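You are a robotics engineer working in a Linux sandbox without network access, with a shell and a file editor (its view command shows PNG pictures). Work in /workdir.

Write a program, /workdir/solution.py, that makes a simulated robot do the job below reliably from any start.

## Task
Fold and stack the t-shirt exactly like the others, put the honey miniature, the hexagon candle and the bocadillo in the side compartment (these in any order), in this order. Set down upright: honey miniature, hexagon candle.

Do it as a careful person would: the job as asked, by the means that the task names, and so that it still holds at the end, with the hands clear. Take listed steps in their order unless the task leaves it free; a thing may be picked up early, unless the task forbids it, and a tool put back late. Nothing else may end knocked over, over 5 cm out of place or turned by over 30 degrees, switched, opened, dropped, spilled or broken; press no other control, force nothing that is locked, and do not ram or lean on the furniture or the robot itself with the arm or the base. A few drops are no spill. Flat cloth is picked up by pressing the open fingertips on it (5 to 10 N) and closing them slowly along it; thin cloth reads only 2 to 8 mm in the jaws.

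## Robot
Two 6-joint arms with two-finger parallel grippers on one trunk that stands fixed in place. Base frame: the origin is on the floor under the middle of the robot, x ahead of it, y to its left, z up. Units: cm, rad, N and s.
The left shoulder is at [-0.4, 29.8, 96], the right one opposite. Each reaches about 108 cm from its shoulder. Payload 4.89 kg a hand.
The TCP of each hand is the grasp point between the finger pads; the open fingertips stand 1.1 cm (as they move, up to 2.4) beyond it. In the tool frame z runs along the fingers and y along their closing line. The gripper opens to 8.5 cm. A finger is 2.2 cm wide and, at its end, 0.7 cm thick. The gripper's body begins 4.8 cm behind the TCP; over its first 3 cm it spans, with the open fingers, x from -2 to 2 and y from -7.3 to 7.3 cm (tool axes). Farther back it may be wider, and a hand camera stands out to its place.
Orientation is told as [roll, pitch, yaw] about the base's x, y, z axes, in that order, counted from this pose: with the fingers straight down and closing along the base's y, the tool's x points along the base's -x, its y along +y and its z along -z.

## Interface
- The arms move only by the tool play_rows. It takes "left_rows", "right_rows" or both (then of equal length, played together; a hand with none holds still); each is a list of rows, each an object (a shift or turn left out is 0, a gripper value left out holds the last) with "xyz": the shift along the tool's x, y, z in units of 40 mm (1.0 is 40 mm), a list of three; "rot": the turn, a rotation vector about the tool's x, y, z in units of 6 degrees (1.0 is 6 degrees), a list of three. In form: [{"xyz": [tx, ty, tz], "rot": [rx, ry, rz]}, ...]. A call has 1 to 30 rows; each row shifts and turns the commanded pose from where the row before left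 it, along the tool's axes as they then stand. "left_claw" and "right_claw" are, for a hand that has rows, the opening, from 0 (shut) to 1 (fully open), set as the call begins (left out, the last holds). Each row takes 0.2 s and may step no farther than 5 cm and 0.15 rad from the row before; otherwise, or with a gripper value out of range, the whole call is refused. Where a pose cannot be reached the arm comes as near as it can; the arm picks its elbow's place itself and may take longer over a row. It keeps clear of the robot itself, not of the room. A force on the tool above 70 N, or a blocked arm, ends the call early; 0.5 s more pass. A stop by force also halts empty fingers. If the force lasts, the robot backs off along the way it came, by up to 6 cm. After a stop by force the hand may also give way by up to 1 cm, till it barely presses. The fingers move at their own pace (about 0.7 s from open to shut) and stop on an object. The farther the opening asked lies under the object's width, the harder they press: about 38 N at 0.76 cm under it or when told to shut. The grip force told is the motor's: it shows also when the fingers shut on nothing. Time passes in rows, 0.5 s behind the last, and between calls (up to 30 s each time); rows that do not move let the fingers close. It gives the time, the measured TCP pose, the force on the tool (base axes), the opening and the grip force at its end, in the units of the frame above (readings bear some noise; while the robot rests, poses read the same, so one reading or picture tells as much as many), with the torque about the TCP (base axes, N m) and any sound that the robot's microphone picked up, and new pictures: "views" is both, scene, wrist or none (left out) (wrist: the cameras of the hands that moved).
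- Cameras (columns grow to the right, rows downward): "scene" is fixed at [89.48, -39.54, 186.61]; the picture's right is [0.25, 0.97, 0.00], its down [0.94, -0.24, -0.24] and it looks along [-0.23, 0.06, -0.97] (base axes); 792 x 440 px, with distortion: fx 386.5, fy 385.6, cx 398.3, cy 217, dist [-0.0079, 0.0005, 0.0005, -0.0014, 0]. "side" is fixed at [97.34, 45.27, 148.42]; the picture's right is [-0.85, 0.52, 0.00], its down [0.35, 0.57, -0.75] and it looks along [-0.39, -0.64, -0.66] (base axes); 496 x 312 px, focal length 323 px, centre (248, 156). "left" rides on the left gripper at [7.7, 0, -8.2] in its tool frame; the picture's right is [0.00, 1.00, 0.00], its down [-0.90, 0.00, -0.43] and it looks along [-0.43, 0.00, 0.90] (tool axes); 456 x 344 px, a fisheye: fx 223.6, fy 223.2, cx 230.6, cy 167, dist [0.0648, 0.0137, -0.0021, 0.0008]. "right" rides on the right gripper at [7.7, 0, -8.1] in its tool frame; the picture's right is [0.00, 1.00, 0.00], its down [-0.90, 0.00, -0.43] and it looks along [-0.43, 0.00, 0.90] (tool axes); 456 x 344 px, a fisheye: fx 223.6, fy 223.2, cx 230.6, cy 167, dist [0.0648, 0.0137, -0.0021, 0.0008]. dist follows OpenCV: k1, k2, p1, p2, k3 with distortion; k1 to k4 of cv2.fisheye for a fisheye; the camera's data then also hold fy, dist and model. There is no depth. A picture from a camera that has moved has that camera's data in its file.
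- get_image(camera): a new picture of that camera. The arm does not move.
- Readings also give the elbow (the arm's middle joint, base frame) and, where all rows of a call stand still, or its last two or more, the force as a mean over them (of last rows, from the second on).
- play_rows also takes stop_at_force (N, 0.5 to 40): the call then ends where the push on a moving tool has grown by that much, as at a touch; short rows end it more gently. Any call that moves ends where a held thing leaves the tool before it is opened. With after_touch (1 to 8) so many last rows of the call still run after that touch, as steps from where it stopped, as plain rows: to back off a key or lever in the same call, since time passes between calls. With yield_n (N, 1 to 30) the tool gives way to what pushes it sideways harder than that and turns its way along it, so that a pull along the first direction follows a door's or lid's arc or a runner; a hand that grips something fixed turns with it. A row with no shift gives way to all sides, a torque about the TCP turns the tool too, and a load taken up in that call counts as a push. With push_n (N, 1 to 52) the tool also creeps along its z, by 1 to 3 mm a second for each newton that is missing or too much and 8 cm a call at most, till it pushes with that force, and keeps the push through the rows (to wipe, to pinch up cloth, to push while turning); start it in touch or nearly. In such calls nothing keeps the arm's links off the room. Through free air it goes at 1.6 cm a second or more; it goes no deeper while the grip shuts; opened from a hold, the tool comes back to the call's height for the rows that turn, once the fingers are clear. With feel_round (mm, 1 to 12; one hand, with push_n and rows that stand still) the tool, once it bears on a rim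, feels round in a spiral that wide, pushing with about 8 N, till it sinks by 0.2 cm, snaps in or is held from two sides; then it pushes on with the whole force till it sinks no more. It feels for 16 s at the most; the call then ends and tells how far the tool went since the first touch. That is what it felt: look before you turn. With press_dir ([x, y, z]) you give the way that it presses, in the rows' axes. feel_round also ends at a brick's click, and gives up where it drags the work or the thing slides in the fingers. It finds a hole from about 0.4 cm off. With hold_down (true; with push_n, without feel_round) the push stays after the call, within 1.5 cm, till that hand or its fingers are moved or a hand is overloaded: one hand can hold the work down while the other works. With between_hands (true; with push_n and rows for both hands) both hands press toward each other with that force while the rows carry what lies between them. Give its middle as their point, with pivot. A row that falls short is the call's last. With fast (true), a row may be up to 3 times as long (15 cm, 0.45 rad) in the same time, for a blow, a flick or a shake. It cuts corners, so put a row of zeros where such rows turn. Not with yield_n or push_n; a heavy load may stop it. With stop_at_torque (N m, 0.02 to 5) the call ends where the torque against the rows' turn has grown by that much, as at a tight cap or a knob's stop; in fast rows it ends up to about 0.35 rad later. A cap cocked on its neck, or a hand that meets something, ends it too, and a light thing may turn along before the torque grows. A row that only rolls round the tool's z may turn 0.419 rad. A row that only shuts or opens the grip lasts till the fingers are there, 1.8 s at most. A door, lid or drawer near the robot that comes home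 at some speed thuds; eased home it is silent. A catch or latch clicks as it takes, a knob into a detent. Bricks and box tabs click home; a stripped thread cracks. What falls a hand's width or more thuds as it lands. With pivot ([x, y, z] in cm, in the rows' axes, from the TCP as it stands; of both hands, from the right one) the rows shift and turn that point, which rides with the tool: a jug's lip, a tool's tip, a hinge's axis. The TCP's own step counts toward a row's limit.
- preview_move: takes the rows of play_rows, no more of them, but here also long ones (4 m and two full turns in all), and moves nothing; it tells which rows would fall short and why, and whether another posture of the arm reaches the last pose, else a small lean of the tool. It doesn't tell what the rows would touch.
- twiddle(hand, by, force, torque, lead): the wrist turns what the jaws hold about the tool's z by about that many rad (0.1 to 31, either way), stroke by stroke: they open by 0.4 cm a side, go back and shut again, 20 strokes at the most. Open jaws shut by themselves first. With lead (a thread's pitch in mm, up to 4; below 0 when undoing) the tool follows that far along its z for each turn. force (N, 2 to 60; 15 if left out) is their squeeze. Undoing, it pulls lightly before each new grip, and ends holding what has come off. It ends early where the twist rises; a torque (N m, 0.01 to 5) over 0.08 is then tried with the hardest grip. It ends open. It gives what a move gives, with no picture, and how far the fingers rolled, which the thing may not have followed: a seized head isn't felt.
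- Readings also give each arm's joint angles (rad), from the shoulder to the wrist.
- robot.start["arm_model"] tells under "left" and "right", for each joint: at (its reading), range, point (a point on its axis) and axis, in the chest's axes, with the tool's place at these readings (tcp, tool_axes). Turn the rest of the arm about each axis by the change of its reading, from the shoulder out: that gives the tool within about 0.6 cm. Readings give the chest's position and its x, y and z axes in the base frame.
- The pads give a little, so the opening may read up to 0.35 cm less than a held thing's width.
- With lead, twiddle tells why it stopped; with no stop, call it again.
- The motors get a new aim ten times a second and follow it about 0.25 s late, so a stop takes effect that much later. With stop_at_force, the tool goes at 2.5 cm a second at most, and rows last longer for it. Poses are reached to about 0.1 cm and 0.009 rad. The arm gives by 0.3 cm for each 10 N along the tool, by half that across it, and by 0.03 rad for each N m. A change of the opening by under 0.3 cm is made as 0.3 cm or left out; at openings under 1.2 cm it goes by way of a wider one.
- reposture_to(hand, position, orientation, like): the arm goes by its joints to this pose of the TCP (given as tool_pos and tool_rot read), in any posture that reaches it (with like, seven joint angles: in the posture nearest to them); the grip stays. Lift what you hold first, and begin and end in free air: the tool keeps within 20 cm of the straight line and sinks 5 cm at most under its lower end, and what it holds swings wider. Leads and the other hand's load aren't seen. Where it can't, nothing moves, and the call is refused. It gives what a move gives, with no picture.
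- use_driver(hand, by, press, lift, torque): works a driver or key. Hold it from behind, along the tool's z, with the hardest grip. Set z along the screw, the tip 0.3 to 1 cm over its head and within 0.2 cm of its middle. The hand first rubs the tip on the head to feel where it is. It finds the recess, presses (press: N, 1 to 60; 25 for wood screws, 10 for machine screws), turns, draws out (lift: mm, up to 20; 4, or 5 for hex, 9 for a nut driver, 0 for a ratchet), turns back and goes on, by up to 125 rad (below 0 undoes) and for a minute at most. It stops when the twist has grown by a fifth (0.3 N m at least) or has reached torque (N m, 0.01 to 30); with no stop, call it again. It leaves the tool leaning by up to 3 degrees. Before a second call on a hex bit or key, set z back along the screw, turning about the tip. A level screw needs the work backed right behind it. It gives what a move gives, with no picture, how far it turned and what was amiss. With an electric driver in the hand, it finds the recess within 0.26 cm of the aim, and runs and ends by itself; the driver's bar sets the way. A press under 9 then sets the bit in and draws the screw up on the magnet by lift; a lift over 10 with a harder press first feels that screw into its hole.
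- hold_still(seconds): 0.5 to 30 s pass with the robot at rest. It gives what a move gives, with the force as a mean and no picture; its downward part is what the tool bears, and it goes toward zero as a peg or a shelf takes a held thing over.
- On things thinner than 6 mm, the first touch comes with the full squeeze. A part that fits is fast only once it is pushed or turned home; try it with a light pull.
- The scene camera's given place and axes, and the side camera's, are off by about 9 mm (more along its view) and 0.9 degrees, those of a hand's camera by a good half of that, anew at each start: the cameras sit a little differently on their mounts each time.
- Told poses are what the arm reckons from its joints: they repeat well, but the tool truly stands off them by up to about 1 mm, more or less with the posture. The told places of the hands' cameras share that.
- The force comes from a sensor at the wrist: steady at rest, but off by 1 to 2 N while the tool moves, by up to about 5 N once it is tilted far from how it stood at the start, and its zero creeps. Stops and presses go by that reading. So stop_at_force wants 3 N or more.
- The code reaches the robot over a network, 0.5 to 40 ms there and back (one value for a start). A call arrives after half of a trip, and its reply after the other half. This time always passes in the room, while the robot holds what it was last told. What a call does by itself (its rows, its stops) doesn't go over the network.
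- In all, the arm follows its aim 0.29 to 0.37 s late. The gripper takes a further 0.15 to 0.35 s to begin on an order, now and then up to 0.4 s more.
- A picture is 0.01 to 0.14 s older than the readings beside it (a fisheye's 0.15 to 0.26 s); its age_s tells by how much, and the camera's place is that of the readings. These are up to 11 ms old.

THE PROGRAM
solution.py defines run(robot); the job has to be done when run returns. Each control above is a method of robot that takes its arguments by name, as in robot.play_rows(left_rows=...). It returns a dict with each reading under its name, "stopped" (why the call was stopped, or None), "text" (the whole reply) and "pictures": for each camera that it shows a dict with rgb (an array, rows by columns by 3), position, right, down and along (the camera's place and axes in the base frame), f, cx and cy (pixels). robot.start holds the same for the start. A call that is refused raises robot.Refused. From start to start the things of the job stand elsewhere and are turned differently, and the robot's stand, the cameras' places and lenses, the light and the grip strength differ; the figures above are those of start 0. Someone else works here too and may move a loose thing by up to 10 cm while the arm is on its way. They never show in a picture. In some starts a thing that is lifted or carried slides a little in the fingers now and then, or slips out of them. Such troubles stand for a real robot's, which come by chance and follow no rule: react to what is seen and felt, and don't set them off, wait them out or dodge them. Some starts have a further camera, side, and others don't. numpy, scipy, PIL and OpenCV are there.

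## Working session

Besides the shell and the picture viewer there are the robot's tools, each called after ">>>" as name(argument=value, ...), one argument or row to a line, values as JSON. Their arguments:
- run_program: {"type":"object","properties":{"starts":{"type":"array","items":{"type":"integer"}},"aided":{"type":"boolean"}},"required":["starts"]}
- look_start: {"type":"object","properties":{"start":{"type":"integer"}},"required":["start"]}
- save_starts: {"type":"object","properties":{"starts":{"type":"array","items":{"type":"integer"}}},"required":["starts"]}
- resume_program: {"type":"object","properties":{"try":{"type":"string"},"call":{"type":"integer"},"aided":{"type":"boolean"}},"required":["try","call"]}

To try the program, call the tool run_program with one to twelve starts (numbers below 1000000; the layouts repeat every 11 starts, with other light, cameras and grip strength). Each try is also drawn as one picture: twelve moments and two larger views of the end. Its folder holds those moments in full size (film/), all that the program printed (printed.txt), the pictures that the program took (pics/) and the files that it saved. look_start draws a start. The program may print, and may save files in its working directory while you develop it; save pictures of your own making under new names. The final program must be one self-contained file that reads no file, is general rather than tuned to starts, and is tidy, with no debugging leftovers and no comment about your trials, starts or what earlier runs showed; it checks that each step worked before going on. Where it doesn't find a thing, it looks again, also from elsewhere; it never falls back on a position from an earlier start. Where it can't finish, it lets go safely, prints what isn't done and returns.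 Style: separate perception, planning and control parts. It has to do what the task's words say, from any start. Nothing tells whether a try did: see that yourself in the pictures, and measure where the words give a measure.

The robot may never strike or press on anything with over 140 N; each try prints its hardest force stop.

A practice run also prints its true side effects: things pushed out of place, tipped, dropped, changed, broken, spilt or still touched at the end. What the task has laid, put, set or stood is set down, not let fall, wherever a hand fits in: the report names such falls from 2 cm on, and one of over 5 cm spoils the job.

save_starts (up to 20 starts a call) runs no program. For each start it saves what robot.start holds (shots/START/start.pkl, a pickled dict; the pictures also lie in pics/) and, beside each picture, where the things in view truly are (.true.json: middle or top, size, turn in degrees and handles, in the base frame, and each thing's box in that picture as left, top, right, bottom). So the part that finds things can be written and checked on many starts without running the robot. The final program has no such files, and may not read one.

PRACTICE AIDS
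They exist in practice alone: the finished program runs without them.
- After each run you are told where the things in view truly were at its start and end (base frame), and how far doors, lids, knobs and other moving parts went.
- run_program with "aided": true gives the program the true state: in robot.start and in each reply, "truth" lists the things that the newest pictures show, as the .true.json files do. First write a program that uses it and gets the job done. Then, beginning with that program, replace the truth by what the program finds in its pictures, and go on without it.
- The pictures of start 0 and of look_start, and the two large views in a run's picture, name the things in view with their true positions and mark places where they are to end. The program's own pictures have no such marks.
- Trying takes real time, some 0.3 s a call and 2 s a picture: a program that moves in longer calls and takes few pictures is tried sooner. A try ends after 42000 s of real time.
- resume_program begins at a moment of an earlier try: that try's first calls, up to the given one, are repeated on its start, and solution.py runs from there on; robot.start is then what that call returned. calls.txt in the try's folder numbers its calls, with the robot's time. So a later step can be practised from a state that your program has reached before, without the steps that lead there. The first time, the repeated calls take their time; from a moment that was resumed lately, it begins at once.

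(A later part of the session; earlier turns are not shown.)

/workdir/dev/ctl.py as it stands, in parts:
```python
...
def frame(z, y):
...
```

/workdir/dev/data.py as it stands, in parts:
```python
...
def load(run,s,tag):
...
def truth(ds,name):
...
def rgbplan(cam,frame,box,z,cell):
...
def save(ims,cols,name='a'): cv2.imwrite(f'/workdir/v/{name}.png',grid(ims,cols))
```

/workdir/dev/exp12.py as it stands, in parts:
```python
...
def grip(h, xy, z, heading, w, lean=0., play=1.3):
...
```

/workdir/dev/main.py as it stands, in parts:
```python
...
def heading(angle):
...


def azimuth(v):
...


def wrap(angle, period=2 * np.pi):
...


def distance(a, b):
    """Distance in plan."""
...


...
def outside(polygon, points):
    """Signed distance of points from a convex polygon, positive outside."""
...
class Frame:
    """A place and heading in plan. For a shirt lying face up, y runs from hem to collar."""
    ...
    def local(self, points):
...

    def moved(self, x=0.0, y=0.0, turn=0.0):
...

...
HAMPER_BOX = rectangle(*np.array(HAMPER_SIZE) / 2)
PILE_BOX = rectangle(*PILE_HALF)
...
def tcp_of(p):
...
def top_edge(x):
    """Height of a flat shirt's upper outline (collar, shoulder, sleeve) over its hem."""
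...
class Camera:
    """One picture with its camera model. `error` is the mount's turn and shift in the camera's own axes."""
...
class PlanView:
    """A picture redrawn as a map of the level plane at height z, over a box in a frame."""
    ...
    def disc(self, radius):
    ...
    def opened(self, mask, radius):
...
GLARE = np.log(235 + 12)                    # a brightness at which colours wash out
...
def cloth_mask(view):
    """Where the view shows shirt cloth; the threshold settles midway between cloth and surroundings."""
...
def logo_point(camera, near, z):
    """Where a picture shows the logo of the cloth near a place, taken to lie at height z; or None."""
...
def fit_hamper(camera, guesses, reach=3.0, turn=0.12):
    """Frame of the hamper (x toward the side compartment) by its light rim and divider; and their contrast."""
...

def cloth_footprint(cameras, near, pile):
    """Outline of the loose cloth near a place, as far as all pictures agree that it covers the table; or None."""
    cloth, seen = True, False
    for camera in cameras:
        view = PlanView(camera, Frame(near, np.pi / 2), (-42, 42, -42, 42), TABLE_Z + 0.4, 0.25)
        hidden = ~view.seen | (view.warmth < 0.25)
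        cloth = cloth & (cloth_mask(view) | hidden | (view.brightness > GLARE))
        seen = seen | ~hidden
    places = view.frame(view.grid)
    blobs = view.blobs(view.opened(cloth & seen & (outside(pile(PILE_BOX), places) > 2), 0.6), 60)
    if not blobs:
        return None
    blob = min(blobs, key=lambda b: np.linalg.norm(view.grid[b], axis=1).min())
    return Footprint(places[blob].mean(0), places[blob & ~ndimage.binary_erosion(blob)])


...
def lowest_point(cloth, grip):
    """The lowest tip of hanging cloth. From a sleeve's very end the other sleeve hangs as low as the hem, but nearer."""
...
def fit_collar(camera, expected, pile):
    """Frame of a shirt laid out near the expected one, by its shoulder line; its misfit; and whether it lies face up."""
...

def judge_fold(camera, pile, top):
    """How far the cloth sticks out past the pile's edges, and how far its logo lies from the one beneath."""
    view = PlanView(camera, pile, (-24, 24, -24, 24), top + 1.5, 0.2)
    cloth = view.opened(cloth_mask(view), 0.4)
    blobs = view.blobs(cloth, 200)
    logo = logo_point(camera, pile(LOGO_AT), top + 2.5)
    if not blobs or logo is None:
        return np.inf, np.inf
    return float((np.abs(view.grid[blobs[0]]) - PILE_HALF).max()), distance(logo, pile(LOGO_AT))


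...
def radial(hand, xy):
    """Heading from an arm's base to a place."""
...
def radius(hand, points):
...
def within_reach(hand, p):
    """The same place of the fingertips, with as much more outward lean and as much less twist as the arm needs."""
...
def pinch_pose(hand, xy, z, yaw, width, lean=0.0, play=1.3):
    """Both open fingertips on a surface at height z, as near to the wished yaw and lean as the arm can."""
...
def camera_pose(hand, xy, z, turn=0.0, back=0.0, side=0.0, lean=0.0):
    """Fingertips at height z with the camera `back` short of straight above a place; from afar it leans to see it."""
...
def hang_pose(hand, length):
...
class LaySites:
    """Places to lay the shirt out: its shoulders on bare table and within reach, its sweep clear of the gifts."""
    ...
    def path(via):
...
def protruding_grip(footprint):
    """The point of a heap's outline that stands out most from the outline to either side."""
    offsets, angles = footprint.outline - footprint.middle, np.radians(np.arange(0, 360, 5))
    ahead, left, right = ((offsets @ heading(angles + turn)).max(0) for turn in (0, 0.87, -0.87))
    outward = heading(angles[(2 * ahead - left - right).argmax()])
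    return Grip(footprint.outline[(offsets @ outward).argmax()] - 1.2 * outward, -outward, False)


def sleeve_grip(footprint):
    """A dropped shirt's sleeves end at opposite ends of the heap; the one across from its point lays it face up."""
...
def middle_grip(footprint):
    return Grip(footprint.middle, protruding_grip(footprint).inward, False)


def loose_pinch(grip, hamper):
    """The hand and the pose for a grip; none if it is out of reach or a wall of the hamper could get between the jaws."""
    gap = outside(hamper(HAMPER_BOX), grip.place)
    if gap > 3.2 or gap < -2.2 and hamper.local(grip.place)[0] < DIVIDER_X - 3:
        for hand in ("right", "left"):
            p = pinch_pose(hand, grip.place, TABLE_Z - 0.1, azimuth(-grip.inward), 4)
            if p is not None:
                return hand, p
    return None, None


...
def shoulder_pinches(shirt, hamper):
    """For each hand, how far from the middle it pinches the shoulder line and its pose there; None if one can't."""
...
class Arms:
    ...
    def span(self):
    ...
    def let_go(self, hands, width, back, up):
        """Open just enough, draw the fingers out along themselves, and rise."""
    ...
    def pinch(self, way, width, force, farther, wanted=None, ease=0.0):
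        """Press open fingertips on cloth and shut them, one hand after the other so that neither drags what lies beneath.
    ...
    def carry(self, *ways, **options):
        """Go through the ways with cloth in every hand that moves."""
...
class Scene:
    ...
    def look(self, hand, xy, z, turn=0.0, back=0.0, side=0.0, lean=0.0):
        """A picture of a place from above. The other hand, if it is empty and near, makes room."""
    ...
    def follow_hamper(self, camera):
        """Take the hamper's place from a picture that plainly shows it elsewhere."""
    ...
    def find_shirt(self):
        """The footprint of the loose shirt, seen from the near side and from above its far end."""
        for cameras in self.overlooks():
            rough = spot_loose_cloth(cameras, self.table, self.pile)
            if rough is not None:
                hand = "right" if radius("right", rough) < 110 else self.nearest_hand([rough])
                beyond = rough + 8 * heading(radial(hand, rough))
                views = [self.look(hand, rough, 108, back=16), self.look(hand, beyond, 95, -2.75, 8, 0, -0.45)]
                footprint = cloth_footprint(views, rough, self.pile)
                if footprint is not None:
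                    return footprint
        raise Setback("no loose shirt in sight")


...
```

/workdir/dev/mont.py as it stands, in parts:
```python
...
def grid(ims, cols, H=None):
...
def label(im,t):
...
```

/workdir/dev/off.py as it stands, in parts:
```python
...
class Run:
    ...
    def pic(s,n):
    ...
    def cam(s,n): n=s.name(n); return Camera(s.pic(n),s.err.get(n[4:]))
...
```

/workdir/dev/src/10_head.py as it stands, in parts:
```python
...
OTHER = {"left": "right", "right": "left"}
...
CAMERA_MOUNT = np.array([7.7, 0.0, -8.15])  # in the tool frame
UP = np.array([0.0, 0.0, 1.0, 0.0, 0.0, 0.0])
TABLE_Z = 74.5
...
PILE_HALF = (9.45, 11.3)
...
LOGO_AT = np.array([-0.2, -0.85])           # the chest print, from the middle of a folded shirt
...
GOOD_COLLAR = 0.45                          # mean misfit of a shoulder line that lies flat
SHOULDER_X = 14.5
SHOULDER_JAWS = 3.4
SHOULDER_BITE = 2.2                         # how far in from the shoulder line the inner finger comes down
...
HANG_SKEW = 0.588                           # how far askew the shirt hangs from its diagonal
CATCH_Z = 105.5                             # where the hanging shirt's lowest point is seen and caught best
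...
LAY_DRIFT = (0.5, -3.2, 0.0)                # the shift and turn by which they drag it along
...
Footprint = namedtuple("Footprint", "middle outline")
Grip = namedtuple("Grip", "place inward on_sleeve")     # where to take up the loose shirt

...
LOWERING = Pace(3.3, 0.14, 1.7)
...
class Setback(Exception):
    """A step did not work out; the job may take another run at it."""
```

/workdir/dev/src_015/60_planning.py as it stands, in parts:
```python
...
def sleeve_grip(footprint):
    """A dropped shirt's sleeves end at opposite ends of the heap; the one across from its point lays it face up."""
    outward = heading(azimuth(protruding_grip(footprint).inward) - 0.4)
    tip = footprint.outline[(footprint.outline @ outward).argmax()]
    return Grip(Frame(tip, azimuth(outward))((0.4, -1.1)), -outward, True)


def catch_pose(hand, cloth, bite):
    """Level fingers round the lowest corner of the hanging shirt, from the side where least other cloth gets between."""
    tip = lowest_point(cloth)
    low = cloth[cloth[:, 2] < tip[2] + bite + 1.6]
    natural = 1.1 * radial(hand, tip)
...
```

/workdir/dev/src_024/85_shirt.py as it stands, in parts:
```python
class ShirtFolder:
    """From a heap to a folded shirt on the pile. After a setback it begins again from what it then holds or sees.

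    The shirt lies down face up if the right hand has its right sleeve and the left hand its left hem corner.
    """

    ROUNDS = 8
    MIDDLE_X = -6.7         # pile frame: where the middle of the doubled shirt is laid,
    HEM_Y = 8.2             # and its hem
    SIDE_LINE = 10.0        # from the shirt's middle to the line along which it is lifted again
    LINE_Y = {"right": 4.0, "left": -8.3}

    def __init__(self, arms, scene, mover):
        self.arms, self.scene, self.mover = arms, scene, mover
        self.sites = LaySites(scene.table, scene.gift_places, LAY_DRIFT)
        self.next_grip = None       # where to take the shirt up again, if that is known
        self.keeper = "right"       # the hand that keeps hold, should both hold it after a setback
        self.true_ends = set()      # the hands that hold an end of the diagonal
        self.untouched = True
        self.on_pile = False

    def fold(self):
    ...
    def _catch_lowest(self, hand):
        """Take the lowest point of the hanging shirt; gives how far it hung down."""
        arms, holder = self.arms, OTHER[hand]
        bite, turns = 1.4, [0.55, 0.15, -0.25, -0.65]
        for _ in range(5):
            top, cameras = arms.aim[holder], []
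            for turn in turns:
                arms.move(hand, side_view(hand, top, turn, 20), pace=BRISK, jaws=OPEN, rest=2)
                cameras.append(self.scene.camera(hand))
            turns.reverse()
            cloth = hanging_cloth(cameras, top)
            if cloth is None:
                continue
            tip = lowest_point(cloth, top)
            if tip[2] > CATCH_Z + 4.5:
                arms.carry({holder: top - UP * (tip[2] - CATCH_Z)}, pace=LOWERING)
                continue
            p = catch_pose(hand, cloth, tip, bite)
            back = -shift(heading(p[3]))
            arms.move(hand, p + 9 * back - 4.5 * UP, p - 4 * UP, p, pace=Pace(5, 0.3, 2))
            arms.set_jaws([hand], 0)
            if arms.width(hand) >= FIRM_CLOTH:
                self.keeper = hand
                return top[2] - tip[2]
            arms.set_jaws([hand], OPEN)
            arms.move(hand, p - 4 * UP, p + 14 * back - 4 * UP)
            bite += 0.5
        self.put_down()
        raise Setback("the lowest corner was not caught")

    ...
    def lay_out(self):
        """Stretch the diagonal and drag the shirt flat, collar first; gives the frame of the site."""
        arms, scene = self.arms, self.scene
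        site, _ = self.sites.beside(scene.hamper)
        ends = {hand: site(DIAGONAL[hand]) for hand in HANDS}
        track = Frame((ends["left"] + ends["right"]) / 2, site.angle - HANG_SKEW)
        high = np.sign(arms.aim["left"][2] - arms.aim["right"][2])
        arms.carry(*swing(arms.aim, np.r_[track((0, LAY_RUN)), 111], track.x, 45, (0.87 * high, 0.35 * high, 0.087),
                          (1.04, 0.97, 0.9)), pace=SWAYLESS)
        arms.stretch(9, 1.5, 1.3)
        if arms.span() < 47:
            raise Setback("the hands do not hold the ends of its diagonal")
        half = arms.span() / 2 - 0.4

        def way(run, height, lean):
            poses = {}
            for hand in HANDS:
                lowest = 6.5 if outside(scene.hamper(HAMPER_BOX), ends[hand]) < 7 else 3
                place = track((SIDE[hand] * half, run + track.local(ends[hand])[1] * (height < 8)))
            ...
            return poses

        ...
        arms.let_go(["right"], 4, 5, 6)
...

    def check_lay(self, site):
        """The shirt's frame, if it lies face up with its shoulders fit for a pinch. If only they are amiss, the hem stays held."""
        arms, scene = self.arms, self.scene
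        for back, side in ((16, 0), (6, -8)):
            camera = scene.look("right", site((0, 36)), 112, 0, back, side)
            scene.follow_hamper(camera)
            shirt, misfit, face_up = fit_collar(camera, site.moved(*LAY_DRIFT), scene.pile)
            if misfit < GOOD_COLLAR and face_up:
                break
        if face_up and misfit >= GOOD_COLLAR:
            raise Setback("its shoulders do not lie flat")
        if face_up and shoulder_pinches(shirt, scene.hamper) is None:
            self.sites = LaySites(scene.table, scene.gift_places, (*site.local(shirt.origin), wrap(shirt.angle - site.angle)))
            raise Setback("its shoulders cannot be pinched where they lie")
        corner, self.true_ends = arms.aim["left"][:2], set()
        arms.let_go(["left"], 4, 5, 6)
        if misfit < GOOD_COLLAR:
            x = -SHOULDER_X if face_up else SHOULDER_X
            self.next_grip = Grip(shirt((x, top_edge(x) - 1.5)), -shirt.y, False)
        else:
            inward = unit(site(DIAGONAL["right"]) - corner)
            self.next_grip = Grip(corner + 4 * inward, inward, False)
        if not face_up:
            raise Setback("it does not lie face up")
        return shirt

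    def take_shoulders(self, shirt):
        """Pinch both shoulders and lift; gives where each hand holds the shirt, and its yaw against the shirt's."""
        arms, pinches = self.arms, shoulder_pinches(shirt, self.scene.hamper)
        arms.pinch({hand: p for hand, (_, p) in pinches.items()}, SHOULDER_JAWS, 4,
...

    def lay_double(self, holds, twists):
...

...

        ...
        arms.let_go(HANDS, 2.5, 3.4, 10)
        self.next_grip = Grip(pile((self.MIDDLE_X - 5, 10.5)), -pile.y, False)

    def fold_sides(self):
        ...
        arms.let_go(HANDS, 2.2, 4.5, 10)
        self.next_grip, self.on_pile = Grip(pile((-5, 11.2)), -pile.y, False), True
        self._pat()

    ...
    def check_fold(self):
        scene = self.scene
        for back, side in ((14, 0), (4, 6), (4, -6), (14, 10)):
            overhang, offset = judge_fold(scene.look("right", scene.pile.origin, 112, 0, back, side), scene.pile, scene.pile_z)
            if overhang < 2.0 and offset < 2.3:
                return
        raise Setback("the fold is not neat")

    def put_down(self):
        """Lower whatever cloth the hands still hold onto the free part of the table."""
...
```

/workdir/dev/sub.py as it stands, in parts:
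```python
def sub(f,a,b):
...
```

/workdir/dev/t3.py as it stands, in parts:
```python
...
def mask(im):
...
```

View /workdir/v/a.png

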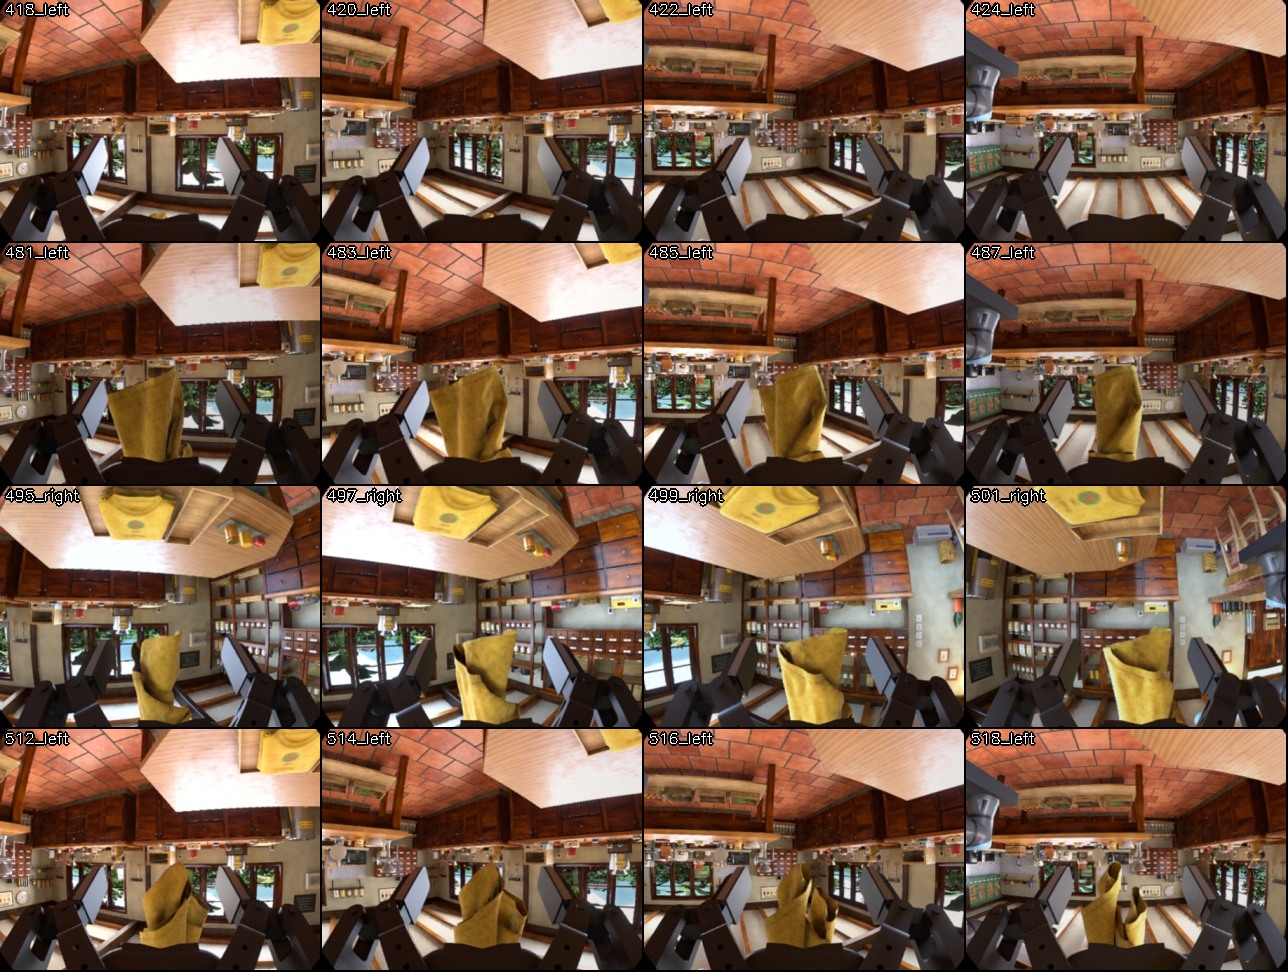

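```bash
cd /workdir/dev; cat > t78.py <<'EOF'
from off import *
out=[]
for dd in sorted(glob.glob('/workdir/runs/0[12][0-9]_start*')):
    run,s=os.path.basename(dd).split('_start'); s=int(s)
    fs=sorted(glob.glob(dd+'/*find_shirt_right.pkl'))[:2]
    if len(fs)<2 or int(run)<14: continue
    ds=[pickle.load(open(f,'rb')) for f in fs]; t=truth(ds,'yellow t-shirt')
    if t is None or 'own_corners' not in t: continue
    out.append((run,s,[(d['pic'],d['error']) for d in ds],np.array(t['centre']),np.array(t['own_corners']),ds[0]['pile']))
T={3300:([86.6,-64.5],[76.7,-61.2],[94.3,-71.0]),3301:([95.2,-68.1],[84.8,-66.6],[103.9,-73.1]),3302:([77.2,-4.7],[71.2,3.8],[79.7,-14.6]),3303:([82.4,-68.9],[72.4,-65.7],[90.3,-75.2]),3304:([90,-82.6],[80.2,-78.8],[97.3,-89.6]),3305:([91.8,-69.5],[82,-65.8],[99.3,-76.3]),3306:([95.2,-59.1],[86.1,-54],[101.6,-67]),3307:([91.1,-76.5],[81,-74],[99.3,-82.4]),3308:([88.8,-81],[78.6,-83.3],[98.8,-82.4]),3309:([86.4,-62.8],[76.5,-59.2],[93.9,-69.5]),3310:([96.4,-67.8],[87.3,-62.8],[102.9,-75.6])}
T[3313]=T[3302]
for s,(c,a,b) in T.items():
    r=Run('025',s); i=[k for k,n in enumerate(r.names) if n.endswith('scene') and int(n[:3])>10][0]; ns=[n for n in r.names[i:] if n.endswith('right')][1:3]
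    out.append(('025',s,[(r.pic(n),r.err['right']) for n in ns],np.array(c),np.array([a,a,a,b]),(r.pile.origin,r.pile.angle)))
pickle.dump(out,open('heaps.pkl','wb')); print(len(out))
EOF
python t78.py; cat > t79.py <<'EOF'
from off import *
import sys
H=pickle.load(open('heaps.pkl','rb')); rows=[]
for run,s,pics,c,k,pile in H:
    cams=[Camera(*p) for p in pics]; fp=cloth_footprint(cams,c[:2],Frame(*pile)); g=sleeve_grip(fp)
    F=Frame(k[3,:2],azimuth(k[3,:2]-k[2,:2])); e=F.local(g.place)
    offsets, angles = fp.outline - fp.middle, np.radians(np.arange(0, 360, 5))
    ahead, left, right = ((offsets @ heading(angles + turn)).max(0) for turn in (0, 0.87, -0.87)); sc=2*ahead-left-right
    good=np.abs(wrap(angles-azimuth(k[2,:2]-fp.middle)))<.6
    rows.append((s%11,run,s,e,sc[good].max(),sc[~good].max(),F.local(cams[1].position),np.degrees(wrap(azimuth(g.inward)-F.angle-np.pi))))
for L in range(11):
    R=[r for r in rows if r[0]==L]; E=np.array([r[3] for r in R]); m=np.array([r[4]-r[5] for r in R])
    print(L,len(R),'grip',np.median(E,0),'min',E.min(0),'max',E.max(0),'margin',np.sort(m)[:3],'cam',np.median([r[6] for r in R],0),'dir',np.percentile([r[7] for r in R],[0,100]))
EOF
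python t79.py
```

```text
84
0 8 grip [-1.45  0.02] min [-1.79 -0.2 ] max [-0.22  0.19] margin [3.33 4.62 4.87] cam [-4.43 -2.29] dir [ 9.11 14.11]
1 7 grip [-0.31 -0.26] min [-0.77 -0.28] max [-0.04 -0.11] margin [3.29 3.94 3.96] cam [-3.8  -3.72] dir [ 8.79 13.79]
2 13 grip [-1.36 -0.17] min [ -2.7  -18.48] max [-0.87  0.26] margin [-0.71  0.39  0.8 ] cam [-12.07 -13.34] dir [-149.79   10.21]
3 7 grip [-1.4  -0.13] min [-1.52 -0.34] max [-0.6   0.02] margin [3.84 4.29 4.56] cam [-3.78 -1.09] dir [ 7.96 12.96]
4 7 grip [-0.84 -0.09] min [-1.87 -0.29] max [-0.24  0.09] margin [2.59 4.03 4.63] cam [-3.59 -4.21] dir [ 7.28 12.28]
5 7 grip [-1.51 -0.01] min [-1.94 -0.39] max [-0.44  0.15] margin [2.89 4.61 4.63] cam [-4.77 -0.97] dir [ 1.26 11.26]
6 7 grip [-0.66 -0.05] min [-1.52 -0.14] max [-0.31  0.14] margin [3.97 4.27 4.48] cam [-7.53 -2.58] dir [9.99 9.99]
7 7 grip [-0.61 -0.13] min [-1.5  -0.25] max [-0.28  0.01] margin [4.59 4.69 4.84] cam [-1.87 -2.18] dir [9.66 9.66]
8 7 grip [-0.85 -0.23] min [-2.09 -0.24] max [-0.6   0.08] margin [3.3  3.32 3.41] cam [ 1.48 -2.91] dir [12.17 12.45]
9 7 grip [-1.73  0.  ] min [-2.28 -0.13] max [-0.48  0.17] margin [3.96 4.25 4.57] cam [-5.51 -2.81] dir [10.62 10.62]
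10 7 grip [-0.25 -0.12] min [-0.52 -0.15] max [-0.17  0.1 ] margin [4.88 4.89 4.91] cam [-4.94 -6.71] dir [9.37 9.37]
```

```bash
cd /workdir/dev; cat > t80.py <<'EOF'
from off import *
H=pickle.load(open('heaps.pkl','rb')); seen=set()
def cam_at(p):
    pos,ax=tcp_of(p); pic=dict(H[0][2][0][0]); pic.update(position=pos+ax@CAMERA_MOUNT,right=ax@[0,1,0],down=ax@[-.9,0,-.43],along=ax@[-.43,0,.9]); return Camera(pic)
for run,s,pics,c,k,pile in H:
    if s%11 in seen: continue
    seen.add(s%11); line=f'{s%11:2d} r{radius("right",c):.0f}'
    for b,z,lean in ((8,95,-.45),(4,95,-.15),(3,98,-.1),(0,100,0)):
        p=within_reach('right',camera_pose('right',c[:2]+b*heading(radial('right',c)),z,-2.75,8,0,lean)); cam=cam_at(p)
        v=PlanView(cam,Frame(c,0),(-20,20,-20,20),75,.5); rr=np.linalg.norm(v.grid,axis=-1)
        line+=f' | cam {Frame(c,radial("right",c)).local(cam.position).round(1)} z{cam.position[2]:.0f} lean {np.linalg.norm(p[4:]):.2f} clear {rr[~v.seen].min():.1f}'
    print(line)
EOF
python t80.py
```

```text
 0 r84 | cam [-1.  10.4] z108 lean 0.45 clear 9.5 | cam [-2.4  9.9] z107 lean 0.15 clear 12.2 | cam [-2.6  9.4] z109 lean 0.10 clear 15.9 | cam [-3.1  7.4] z111 lean 0.00 clear 18.0
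 1 r93 | cam [-1.   5.7] z108 lean 0.56 clear 9.5 | cam [-2.4  7.5] z107 lean 0.34 clear 8.7 | cam [-2.6  6.6] z110 lean 0.33 clear 9.8 | cam [-3.   4.6] z112 lean 0.24 clear 14.5
 2 r80 | cam [-1.  10.4] z108 lean 0.45 clear 9.4 | cam [-2.4  9.9] z107 lean 0.15 clear 12.3 | cam [-2.6  9.4] z109 lean 0.10 clear 16.0 | cam [-3.1  7.4] z111 lean 0.00 clear 18.0
 3 r81 | cam [-1.  10.4] z108 lean 0.45 clear 9.5 | cam [-2.4  9.9] z107 lean 0.15 clear 12.3 | cam [-2.6  9.4] z109 lean 0.10 clear 15.6 | cam [-3.1  7.4] z111 lean 0.00 clear 18.0
 4 r93 | cam [-1.   5.1] z108 lean 0.58 clear 9.5 | cam [-2.4  7.4] z108 lean 0.35 clear 9.0 | cam [-2.6  6.5] z110 lean 0.34 clear 10.3 | cam [-3.   4.5] z112 lean 0.26 clear 14.4
 5 r90 | cam [-1.   9.9] z108 lean 0.46 clear 9.5 | cam [-2.4  8.8] z107 lean 0.24 clear 10.5 | cam [-2.6  7.8] z110 lean 0.23 clear 12.3 | cam [-3.1  5.7] z112 lean 0.15 clear 17.7
 6 r91 | cam [-1.   8.8] z108 lean 0.49 clear 9.3 | cam [-2.4  8.5] z107 lean 0.26 clear 9.6 | cam [-2.6  7.5] z110 lean 0.25 clear 11.8 | cam [-3.1  5.5] z112 lean 0.17 clear 16.8
 7 r92 | cam [-1.   7.3] z108 lean 0.52 clear 9.5 | cam [-2.4  8.1] z107 lean 0.29 clear 9.2 | cam [-2.6  7.1] z110 lean 0.29 clear 11.4 | cam [-3.1  5.1] z112 lean 0.21 clear 15.6
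 8 r92 | cam [-1.   7.8] z108 lean 0.51 clear 9.5 | cam [-2.4  8.2] z107 lean 0.29 clear 9.7 | cam [-2.6  7.2] z110 lean 0.28 clear 11.2 | cam [-3.1  5.2] z112 lean 0.20 clear 16.1
 9 r83 | cam [-1.  10.4] z108 lean 0.45 clear 9.5 | cam [-2.4  9.9] z107 lean 0.15 clear 12.2 | cam [-2.6  9.4] z109 lean 0.10 clear 15.6 | cam [-3.1  7.4] z111 lean 0.00 clear 18.0
10 r94 | cam [-0.9  4.1] z108 lean 0.60 clear 9.5 | cam [-2.4  6.9] z108 lean 0.36 clear 8.7 | cam [-2.6  6.1] z111 lean 0.37 clear 9.7 | cam [-3.   4.2] z112 lean 0.28 clear 13.5
```

```bash
cd /workdir/dev; cp -r src src_025; cat > e26.py <<'EOF'
from sub import sub
sub('10', '''Grip = namedtuple("Grip", "place inward on_sleeve")     # where to take up the loose shirt''',
 '''Grip = namedtuple("Grip", "place inward on_sleeve hand", defaults=(False, "right"))     # how to take up the loose shirt''')
sub('50', '''def cloth_footprint(cameras, near, pile):
    """Outline of the loose cloth near a place, as far as all pictures agree that it covers the table; or None."""
    cloth, seen = True, False
    for camera in cameras:
        view = PlanView(camera, Frame(near, np.pi / 2), (-42, 42, -42, 42), TABLE_Z + 0.4, 0.25)
        hidden = ~view.seen | (view.warmth < 0.25)
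        cloth = cloth & (cloth_mask(view) | hidden | (view.brightness > GLARE))
        seen = seen | ~hidden
    places = view.frame(view.grid)
    blobs = view.blobs(view.opened(cloth & seen & (outside(pile(PILE_BOX), places) > 2), 0.6), 60)
''', '''def covered(cameras, frame, extent, z):
    """Where all pictures agree that cloth covers the level z: a view of that level, and the mask."""
    cloth, seen = True, False
    for camera in cameras:
        view = PlanView(camera, frame, (-extent, extent, -extent, extent), z, 0.25)
        hidden = ndimage.binary_dilation(~view.seen, view.disc(1.5)) | (view.warmth < 0.25)
        plain = cloth_mask(view)
        cloth = cloth & (plain | hidden | (view.brightness > GLARE))
        seen = seen | plain
    return view, cloth & seen


def cloth_footprint(cameras, near, pile):
    """Outline of the loose cloth on the table near a place, or None."""
    view, cloth = covered(cameras, Frame(near, np.pi / 2), 42, TABLE_Z + 0.4)
    places = view.frame(view.grid)
    blobs = view.blobs(view.opened(cloth & (outside(pile(PILE_BOX), places) > 2), 0.6), 60)
''')
sub('50', '''def judge_fold(camera, pile, top):
    """How far the cloth sticks out past the pile's edges, and how far its logo lies from the one beneath."""
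    view = PlanView(camera, pile, (-24, 24, -24, 24), top + 1.5, 0.2)
    cloth = view.opened(cloth_mask(view), 0.4)
    blobs = view.blobs(cloth, 200)
    logo = logo_point(camera, pile(LOGO_AT), top + 2.5)
    if not blobs or logo is None:
        return np.inf, np.inf
    return float((np.abs(view.grid[blobs[0]]) - PILE_HALF).max()), distance(logo, pile(LOGO_AT))
''', '''def judge_fold(cameras, pile, top):
    """By how much the folded shirt differs from the pile in its edges, its size and the place of its logo."""
    view, cloth = covered(cameras, pile, 24, top + 1)
    blobs = view.blobs(view.opened(cloth, 0.5), 200)
    logos = [logo for logo in (logo_point(camera, pile(LOGO_AT), top + 2.5) for camera in cameras) if logo is not None]
    if not blobs or not logos:
        return np.full(3, np.inf)
    points = view.grid[blobs[0]]
    return np.array([(np.abs(points) - PILE_HALF).max(), (np.ptp(points, axis=0) - 2 * np.array(PILE_HALF)).max(),
                     distance(np.mean(logos, 0), pile(LOGO_AT))])
''')
sub('60', '''- 1.2 * outward, -outward, False)''', '''- 1.2 * outward, -outward)''')
sub('60', '''protruding_grip(footprint).inward, False)
''', '''protruding_grip(footprint).inward)


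def flap_grip(footprint, outward, hamper):
    """For the left hand, the corner of a shirt that lies farthest to one side of its stretched diagonal; or None."""
    places = footprint.outline - 1.5 * outward
    places = places[(outside(hamper(HAMPER_BOX), places) > 3.5) & (radius("left", places) < 107)]
    return Grip(places[(places @ outward).argmax()], -outward, hand="left") if len(places) else None
''')
sub('60', '''        for hand in ("right", "left"):
            p = pinch_pose(hand, grip.place''', '''        for hand in (grip.hand, OTHER[grip.hand]):
            p = pinch_pose(hand, grip.place''')
sub('80', '''                beyond = rough + 8 * heading(radial(hand, rough))
                views = [self.look(hand, rough, 108, back=16), self.look(hand, beyond, 95, -2.75, 8, 0, -0.45)]
''', '''                views = [self.look(hand, rough, 108, 0, 16), self.look(hand, rough, 100, -2.75, 9.5)]
''')
sub('85', 'ROUNDS = 8', 'ROUNDS = 10')
sub('85', '''        self.untouched = True
        self.on_pile = False
''', '''        self.short_spans = self.bad_lays = 0    # either may be chance; every second one is met with a fresh grip
        self.untouched = True
        self.on_pile = False
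''')
sub('85', '''            if cloth is None:
                continue
            tip = lowest_point(cloth, top)
            if tip[2] > CATCH_Z + 4.5:
                arms.carry({holder: top - UP * (tip[2] - CATCH_Z)}, pace=LOWERING)
                continue
''', '''            if cloth is None:       # held by its middle it hangs short, above the view
                arms.carry({holder: hang_pose(holder, 33)}, pace=LOWERING)
                continue
            tip = lowest_point(cloth, top)
            if not -7 < tip[2] - CATCH_Z < 4.5:
                arms.carry({holder: hang_pose(holder, top[2] - tip[2])}, pace=LOWERING)
                continue
''')
sub('85', '''        if arms.span() < 47:
            raise''', '''        if arms.span() < 47:
            self.short_spans += 1
            if self.short_spans % 2 == 0:
                self.put_down()
            raise''')
a = open('src/85_shirt.py').read(); i, j = a.index('    def check_lay'), a.index('    def take_shoulders')
open('src/85_shirt.py', 'w').write(a[:i] + '''    def check_lay(self, site):
        """The shirt's frame, if it lies face up with its shoulders fit for a pinch. If only they are amiss, the hem stays held."""
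        arms, scene, cameras = self.arms, self.scene, []
        for back, side in ((16, 0), (12, -8)):
            cameras.append(scene.look("right", site((0, 36)), 112, 0, back, side))
            scene.follow_hamper(cameras[-1])
            shirt, misfit, face_up = fit_collar(cameras[-1], site.moved(*LAY_DRIFT), scene.pile)
            flat = misfit < GOOD_COLLAR
            if flat and face_up:
                break
        self.bad_lays = 0 if flat else self.bad_lays + 1
        if not flat and (face_up or self.bad_lays % 2):
            raise Setback("its shoulders do not lie flat")
        if face_up and shoulder_pinches(shirt, scene.hamper) is None:
            self.sites = LaySites(scene.table, scene.gift_places, (*site.local(shirt.origin), wrap(shirt.angle - site.angle)))
            raise Setback("its shoulders cannot be pinched where they lie")
        self.true_ends = set()
        arms.let_go(["left"], 4, 5, 6)
        if not flat:
            footprint = cloth_footprint(cameras, site((0, 30)), scene.pile)
            self.next_grip = footprint and flap_grip(footprint, heading(site.angle - HANG_SKEW), scene.hamper)
            raise Setback("it lies the wrong way round")
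        x = -SHOULDER_X if face_up else SHOULDER_X
        self.next_grip = Grip(shirt((x, top_edge(x) - 1.5)), -shirt.y)
        if not face_up:
            raise Setback("it lies face down")
        return shirt

''' + a[j:])
sub('85', '''10.5)), -pile.y, False)''', '''10.5)), -pile.y)''')
sub('85', '''11.2)), -pile.y, False), True''', '''11.2)), -pile.y), True''')
sub('85', '''        for back, side in ((14, 0), (4, 6), (4, -6), (14, 10)):
            overhang, offset = judge_fold(scene.look("right", scene.pile.origin, 112, 0, back, side), scene.pile, scene.pile_z)
            if overhang < 2.0 and offset < 2.3:
                return
''', '''        for side in (0, 6):
            cameras = [scene.look("right", scene.pile.origin, 104, turn, 11, side) for turn in (0, -2.75)]
            if judge_fold(cameras, scene.pile, scene.pile_z).max() < NEAT:
                return
''')
sub('10', '''SHOULDER_X = 14.5
''', '''NEAT = 2.4                                  # how far a folded shirt may differ from those on the pile
SHOULDER_X = 14.5
''')
EOF
python e26.py && python build.py && python t79.py; cat > t81.py <<'EOF'
from off import *
r=Run('025',3302); ims=[]
hamper,c=fit_hamper(r.cam(85),[Frame((76,17),np.radians(187))],11,.5); pile=hamper.moved(*r.hamper.local(r.pile.origin),wrap(r.pile.angle-r.hamper.angle))
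sh,m,fu=fit_collar(r.cam(282),Frame((105,10),np.radians(215)),pile); print(sh.origin,np.degrees(sh.angle),m,fu); site=sh.moved(-.5,3.2)
for n in (152,232,282,384):
    cams=[r.cam(n)]+([r.cam(n+2)] if n!=282 else []); fp=cloth_footprint(cams,site((0,30)),pile); g=flap_grip(fp,heading(site.angle-HANG_SKEW),hamper); print(g,loose_pinch(g,hamper),[fit_collar(c,sh,pile)[1:] for c in cams])
    im,px=rgbplan(r.cam(n),Frame((85,-10),0),(-50,45,-38,38),75,0.15)
    for p in px(fp.outline): cv2.circle(im,tuple(map(int,p)),1,(255,0,0),-1)
    cv2.circle(im,tuple(map(int,px(g.place))),5,(0,0,255),2); ims.append(label(im,str(n)))
save(ims,2)
EOF
python t81.py
```

```text
0 8 grip [-1.45  0.02] min [-1.79 -0.2 ] max [-0.22  0.19] margin [3.33 4.62 4.71] cam [-4.43 -2.29] dir [ 9.11 14.11]
1 7 grip [-0.31 -0.26] min [-0.77 -0.28] max [-0.04 -0.11] margin [3.29 3.96 4.82] cam [-3.8  -3.72] dir [ 8.79 13.79]
2 13 grip [-1.34 -0.17] min [-1.78 -0.3 ] max [-0.87  0.27] margin [0.8  1.81 1.88] cam [-12.07 -13.34] dir [ 5.21 10.21]
3 7 grip [-1.4  -0.13] min [-1.52 -0.34] max [-0.6   0.02] margin [3.84 4.29 4.49] cam [-3.78 -1.09] dir [ 7.96 12.96]
4 7 grip [-0.84 -0.09] min [-1.87 -0.29] max [-0.24  0.09] margin [2.59 4.03 4.63] cam [-3.59 -4.21] dir [ 7.28 12.28]
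5 7 grip [-1.51 -0.01] min [-1.94 -0.39] max [-0.44  0.15] margin [2.89 4.37 4.61] cam [-4.77 -0.97] dir [ 1.26 11.26]
6 7 grip [-0.66 -0.05] min [-1.52 -0.14] max [-0.31  0.14] margin [3.98 4.27 4.43] cam [-7.53 -2.58] dir [9.99 9.99]
7 7 grip [-0.61 -0.13] min [-1.5  -0.25] max [-0.28  0.01] margin [4.59 4.61 4.84] cam [-1.87 -2.18] dir [9.66 9.66]
8 7 grip [-0.85 -0.23] min [-2.09 -0.24] max [-0.6   0.08] margin [3.3  3.37 3.41] cam [ 1.48 -2.91] dir [12.17 12.45]
9 7 grip [-1.73  0.  ] min [-2.28 -0.13] max [-0.48  0.17] margin [3.96 4.26 4.57] cam [-5.51 -2.81] dir [10.62 10.62]
10 7 grip [-0.25 -0.12] min [-0.52 -0.15] max [-0.17  0.1 ] margin [4.71 4.88 4.91] cam [-4.94 -6.71] dir [9.37 9.37]
[112.95  14.14] 226.20450799366944 0.4448196156804276 True
Grip(place=array([84.3 , -8.35]), inward=array([0.98, 0.22]), on_sleeve=False, hand='left') ('left', array([84.3 , -8.35, 74.29, -3.02,  0.1 ,  0.01])) [(0.649703684852664, False), (0.6682206048009587, False)]
Grip(place=array([73.05, -4.6 ]), inward=array([0.98, 0.22]), on_sleeve=False, hand='left') ('left', array([73.05, -4.6 , 74.18, -2.92,  0.  ,  0.  ])) [(0.21287169796118716, False), (0.17553836608970547, False)]
Grip(place=array([73.55, -4.35]), inward=array([0.98, 0.22]), on_sleeve=False, hand='left') ('left', array([73.55, -4.35, 74.18, -2.92,  0.  ,  0.  ])) [(0.18862335919882445, True)]
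Grip(place=array([78.3 , -6.35]), inward=array([0.98, 0.22]), on_sleeve=False, hand='left') ('left', array([78.3 , -6.35, 74.18, -2.92,  0.  ,  0.  ])) [(0.6266687361331507, False), (0.6240824533485732, False)]
```

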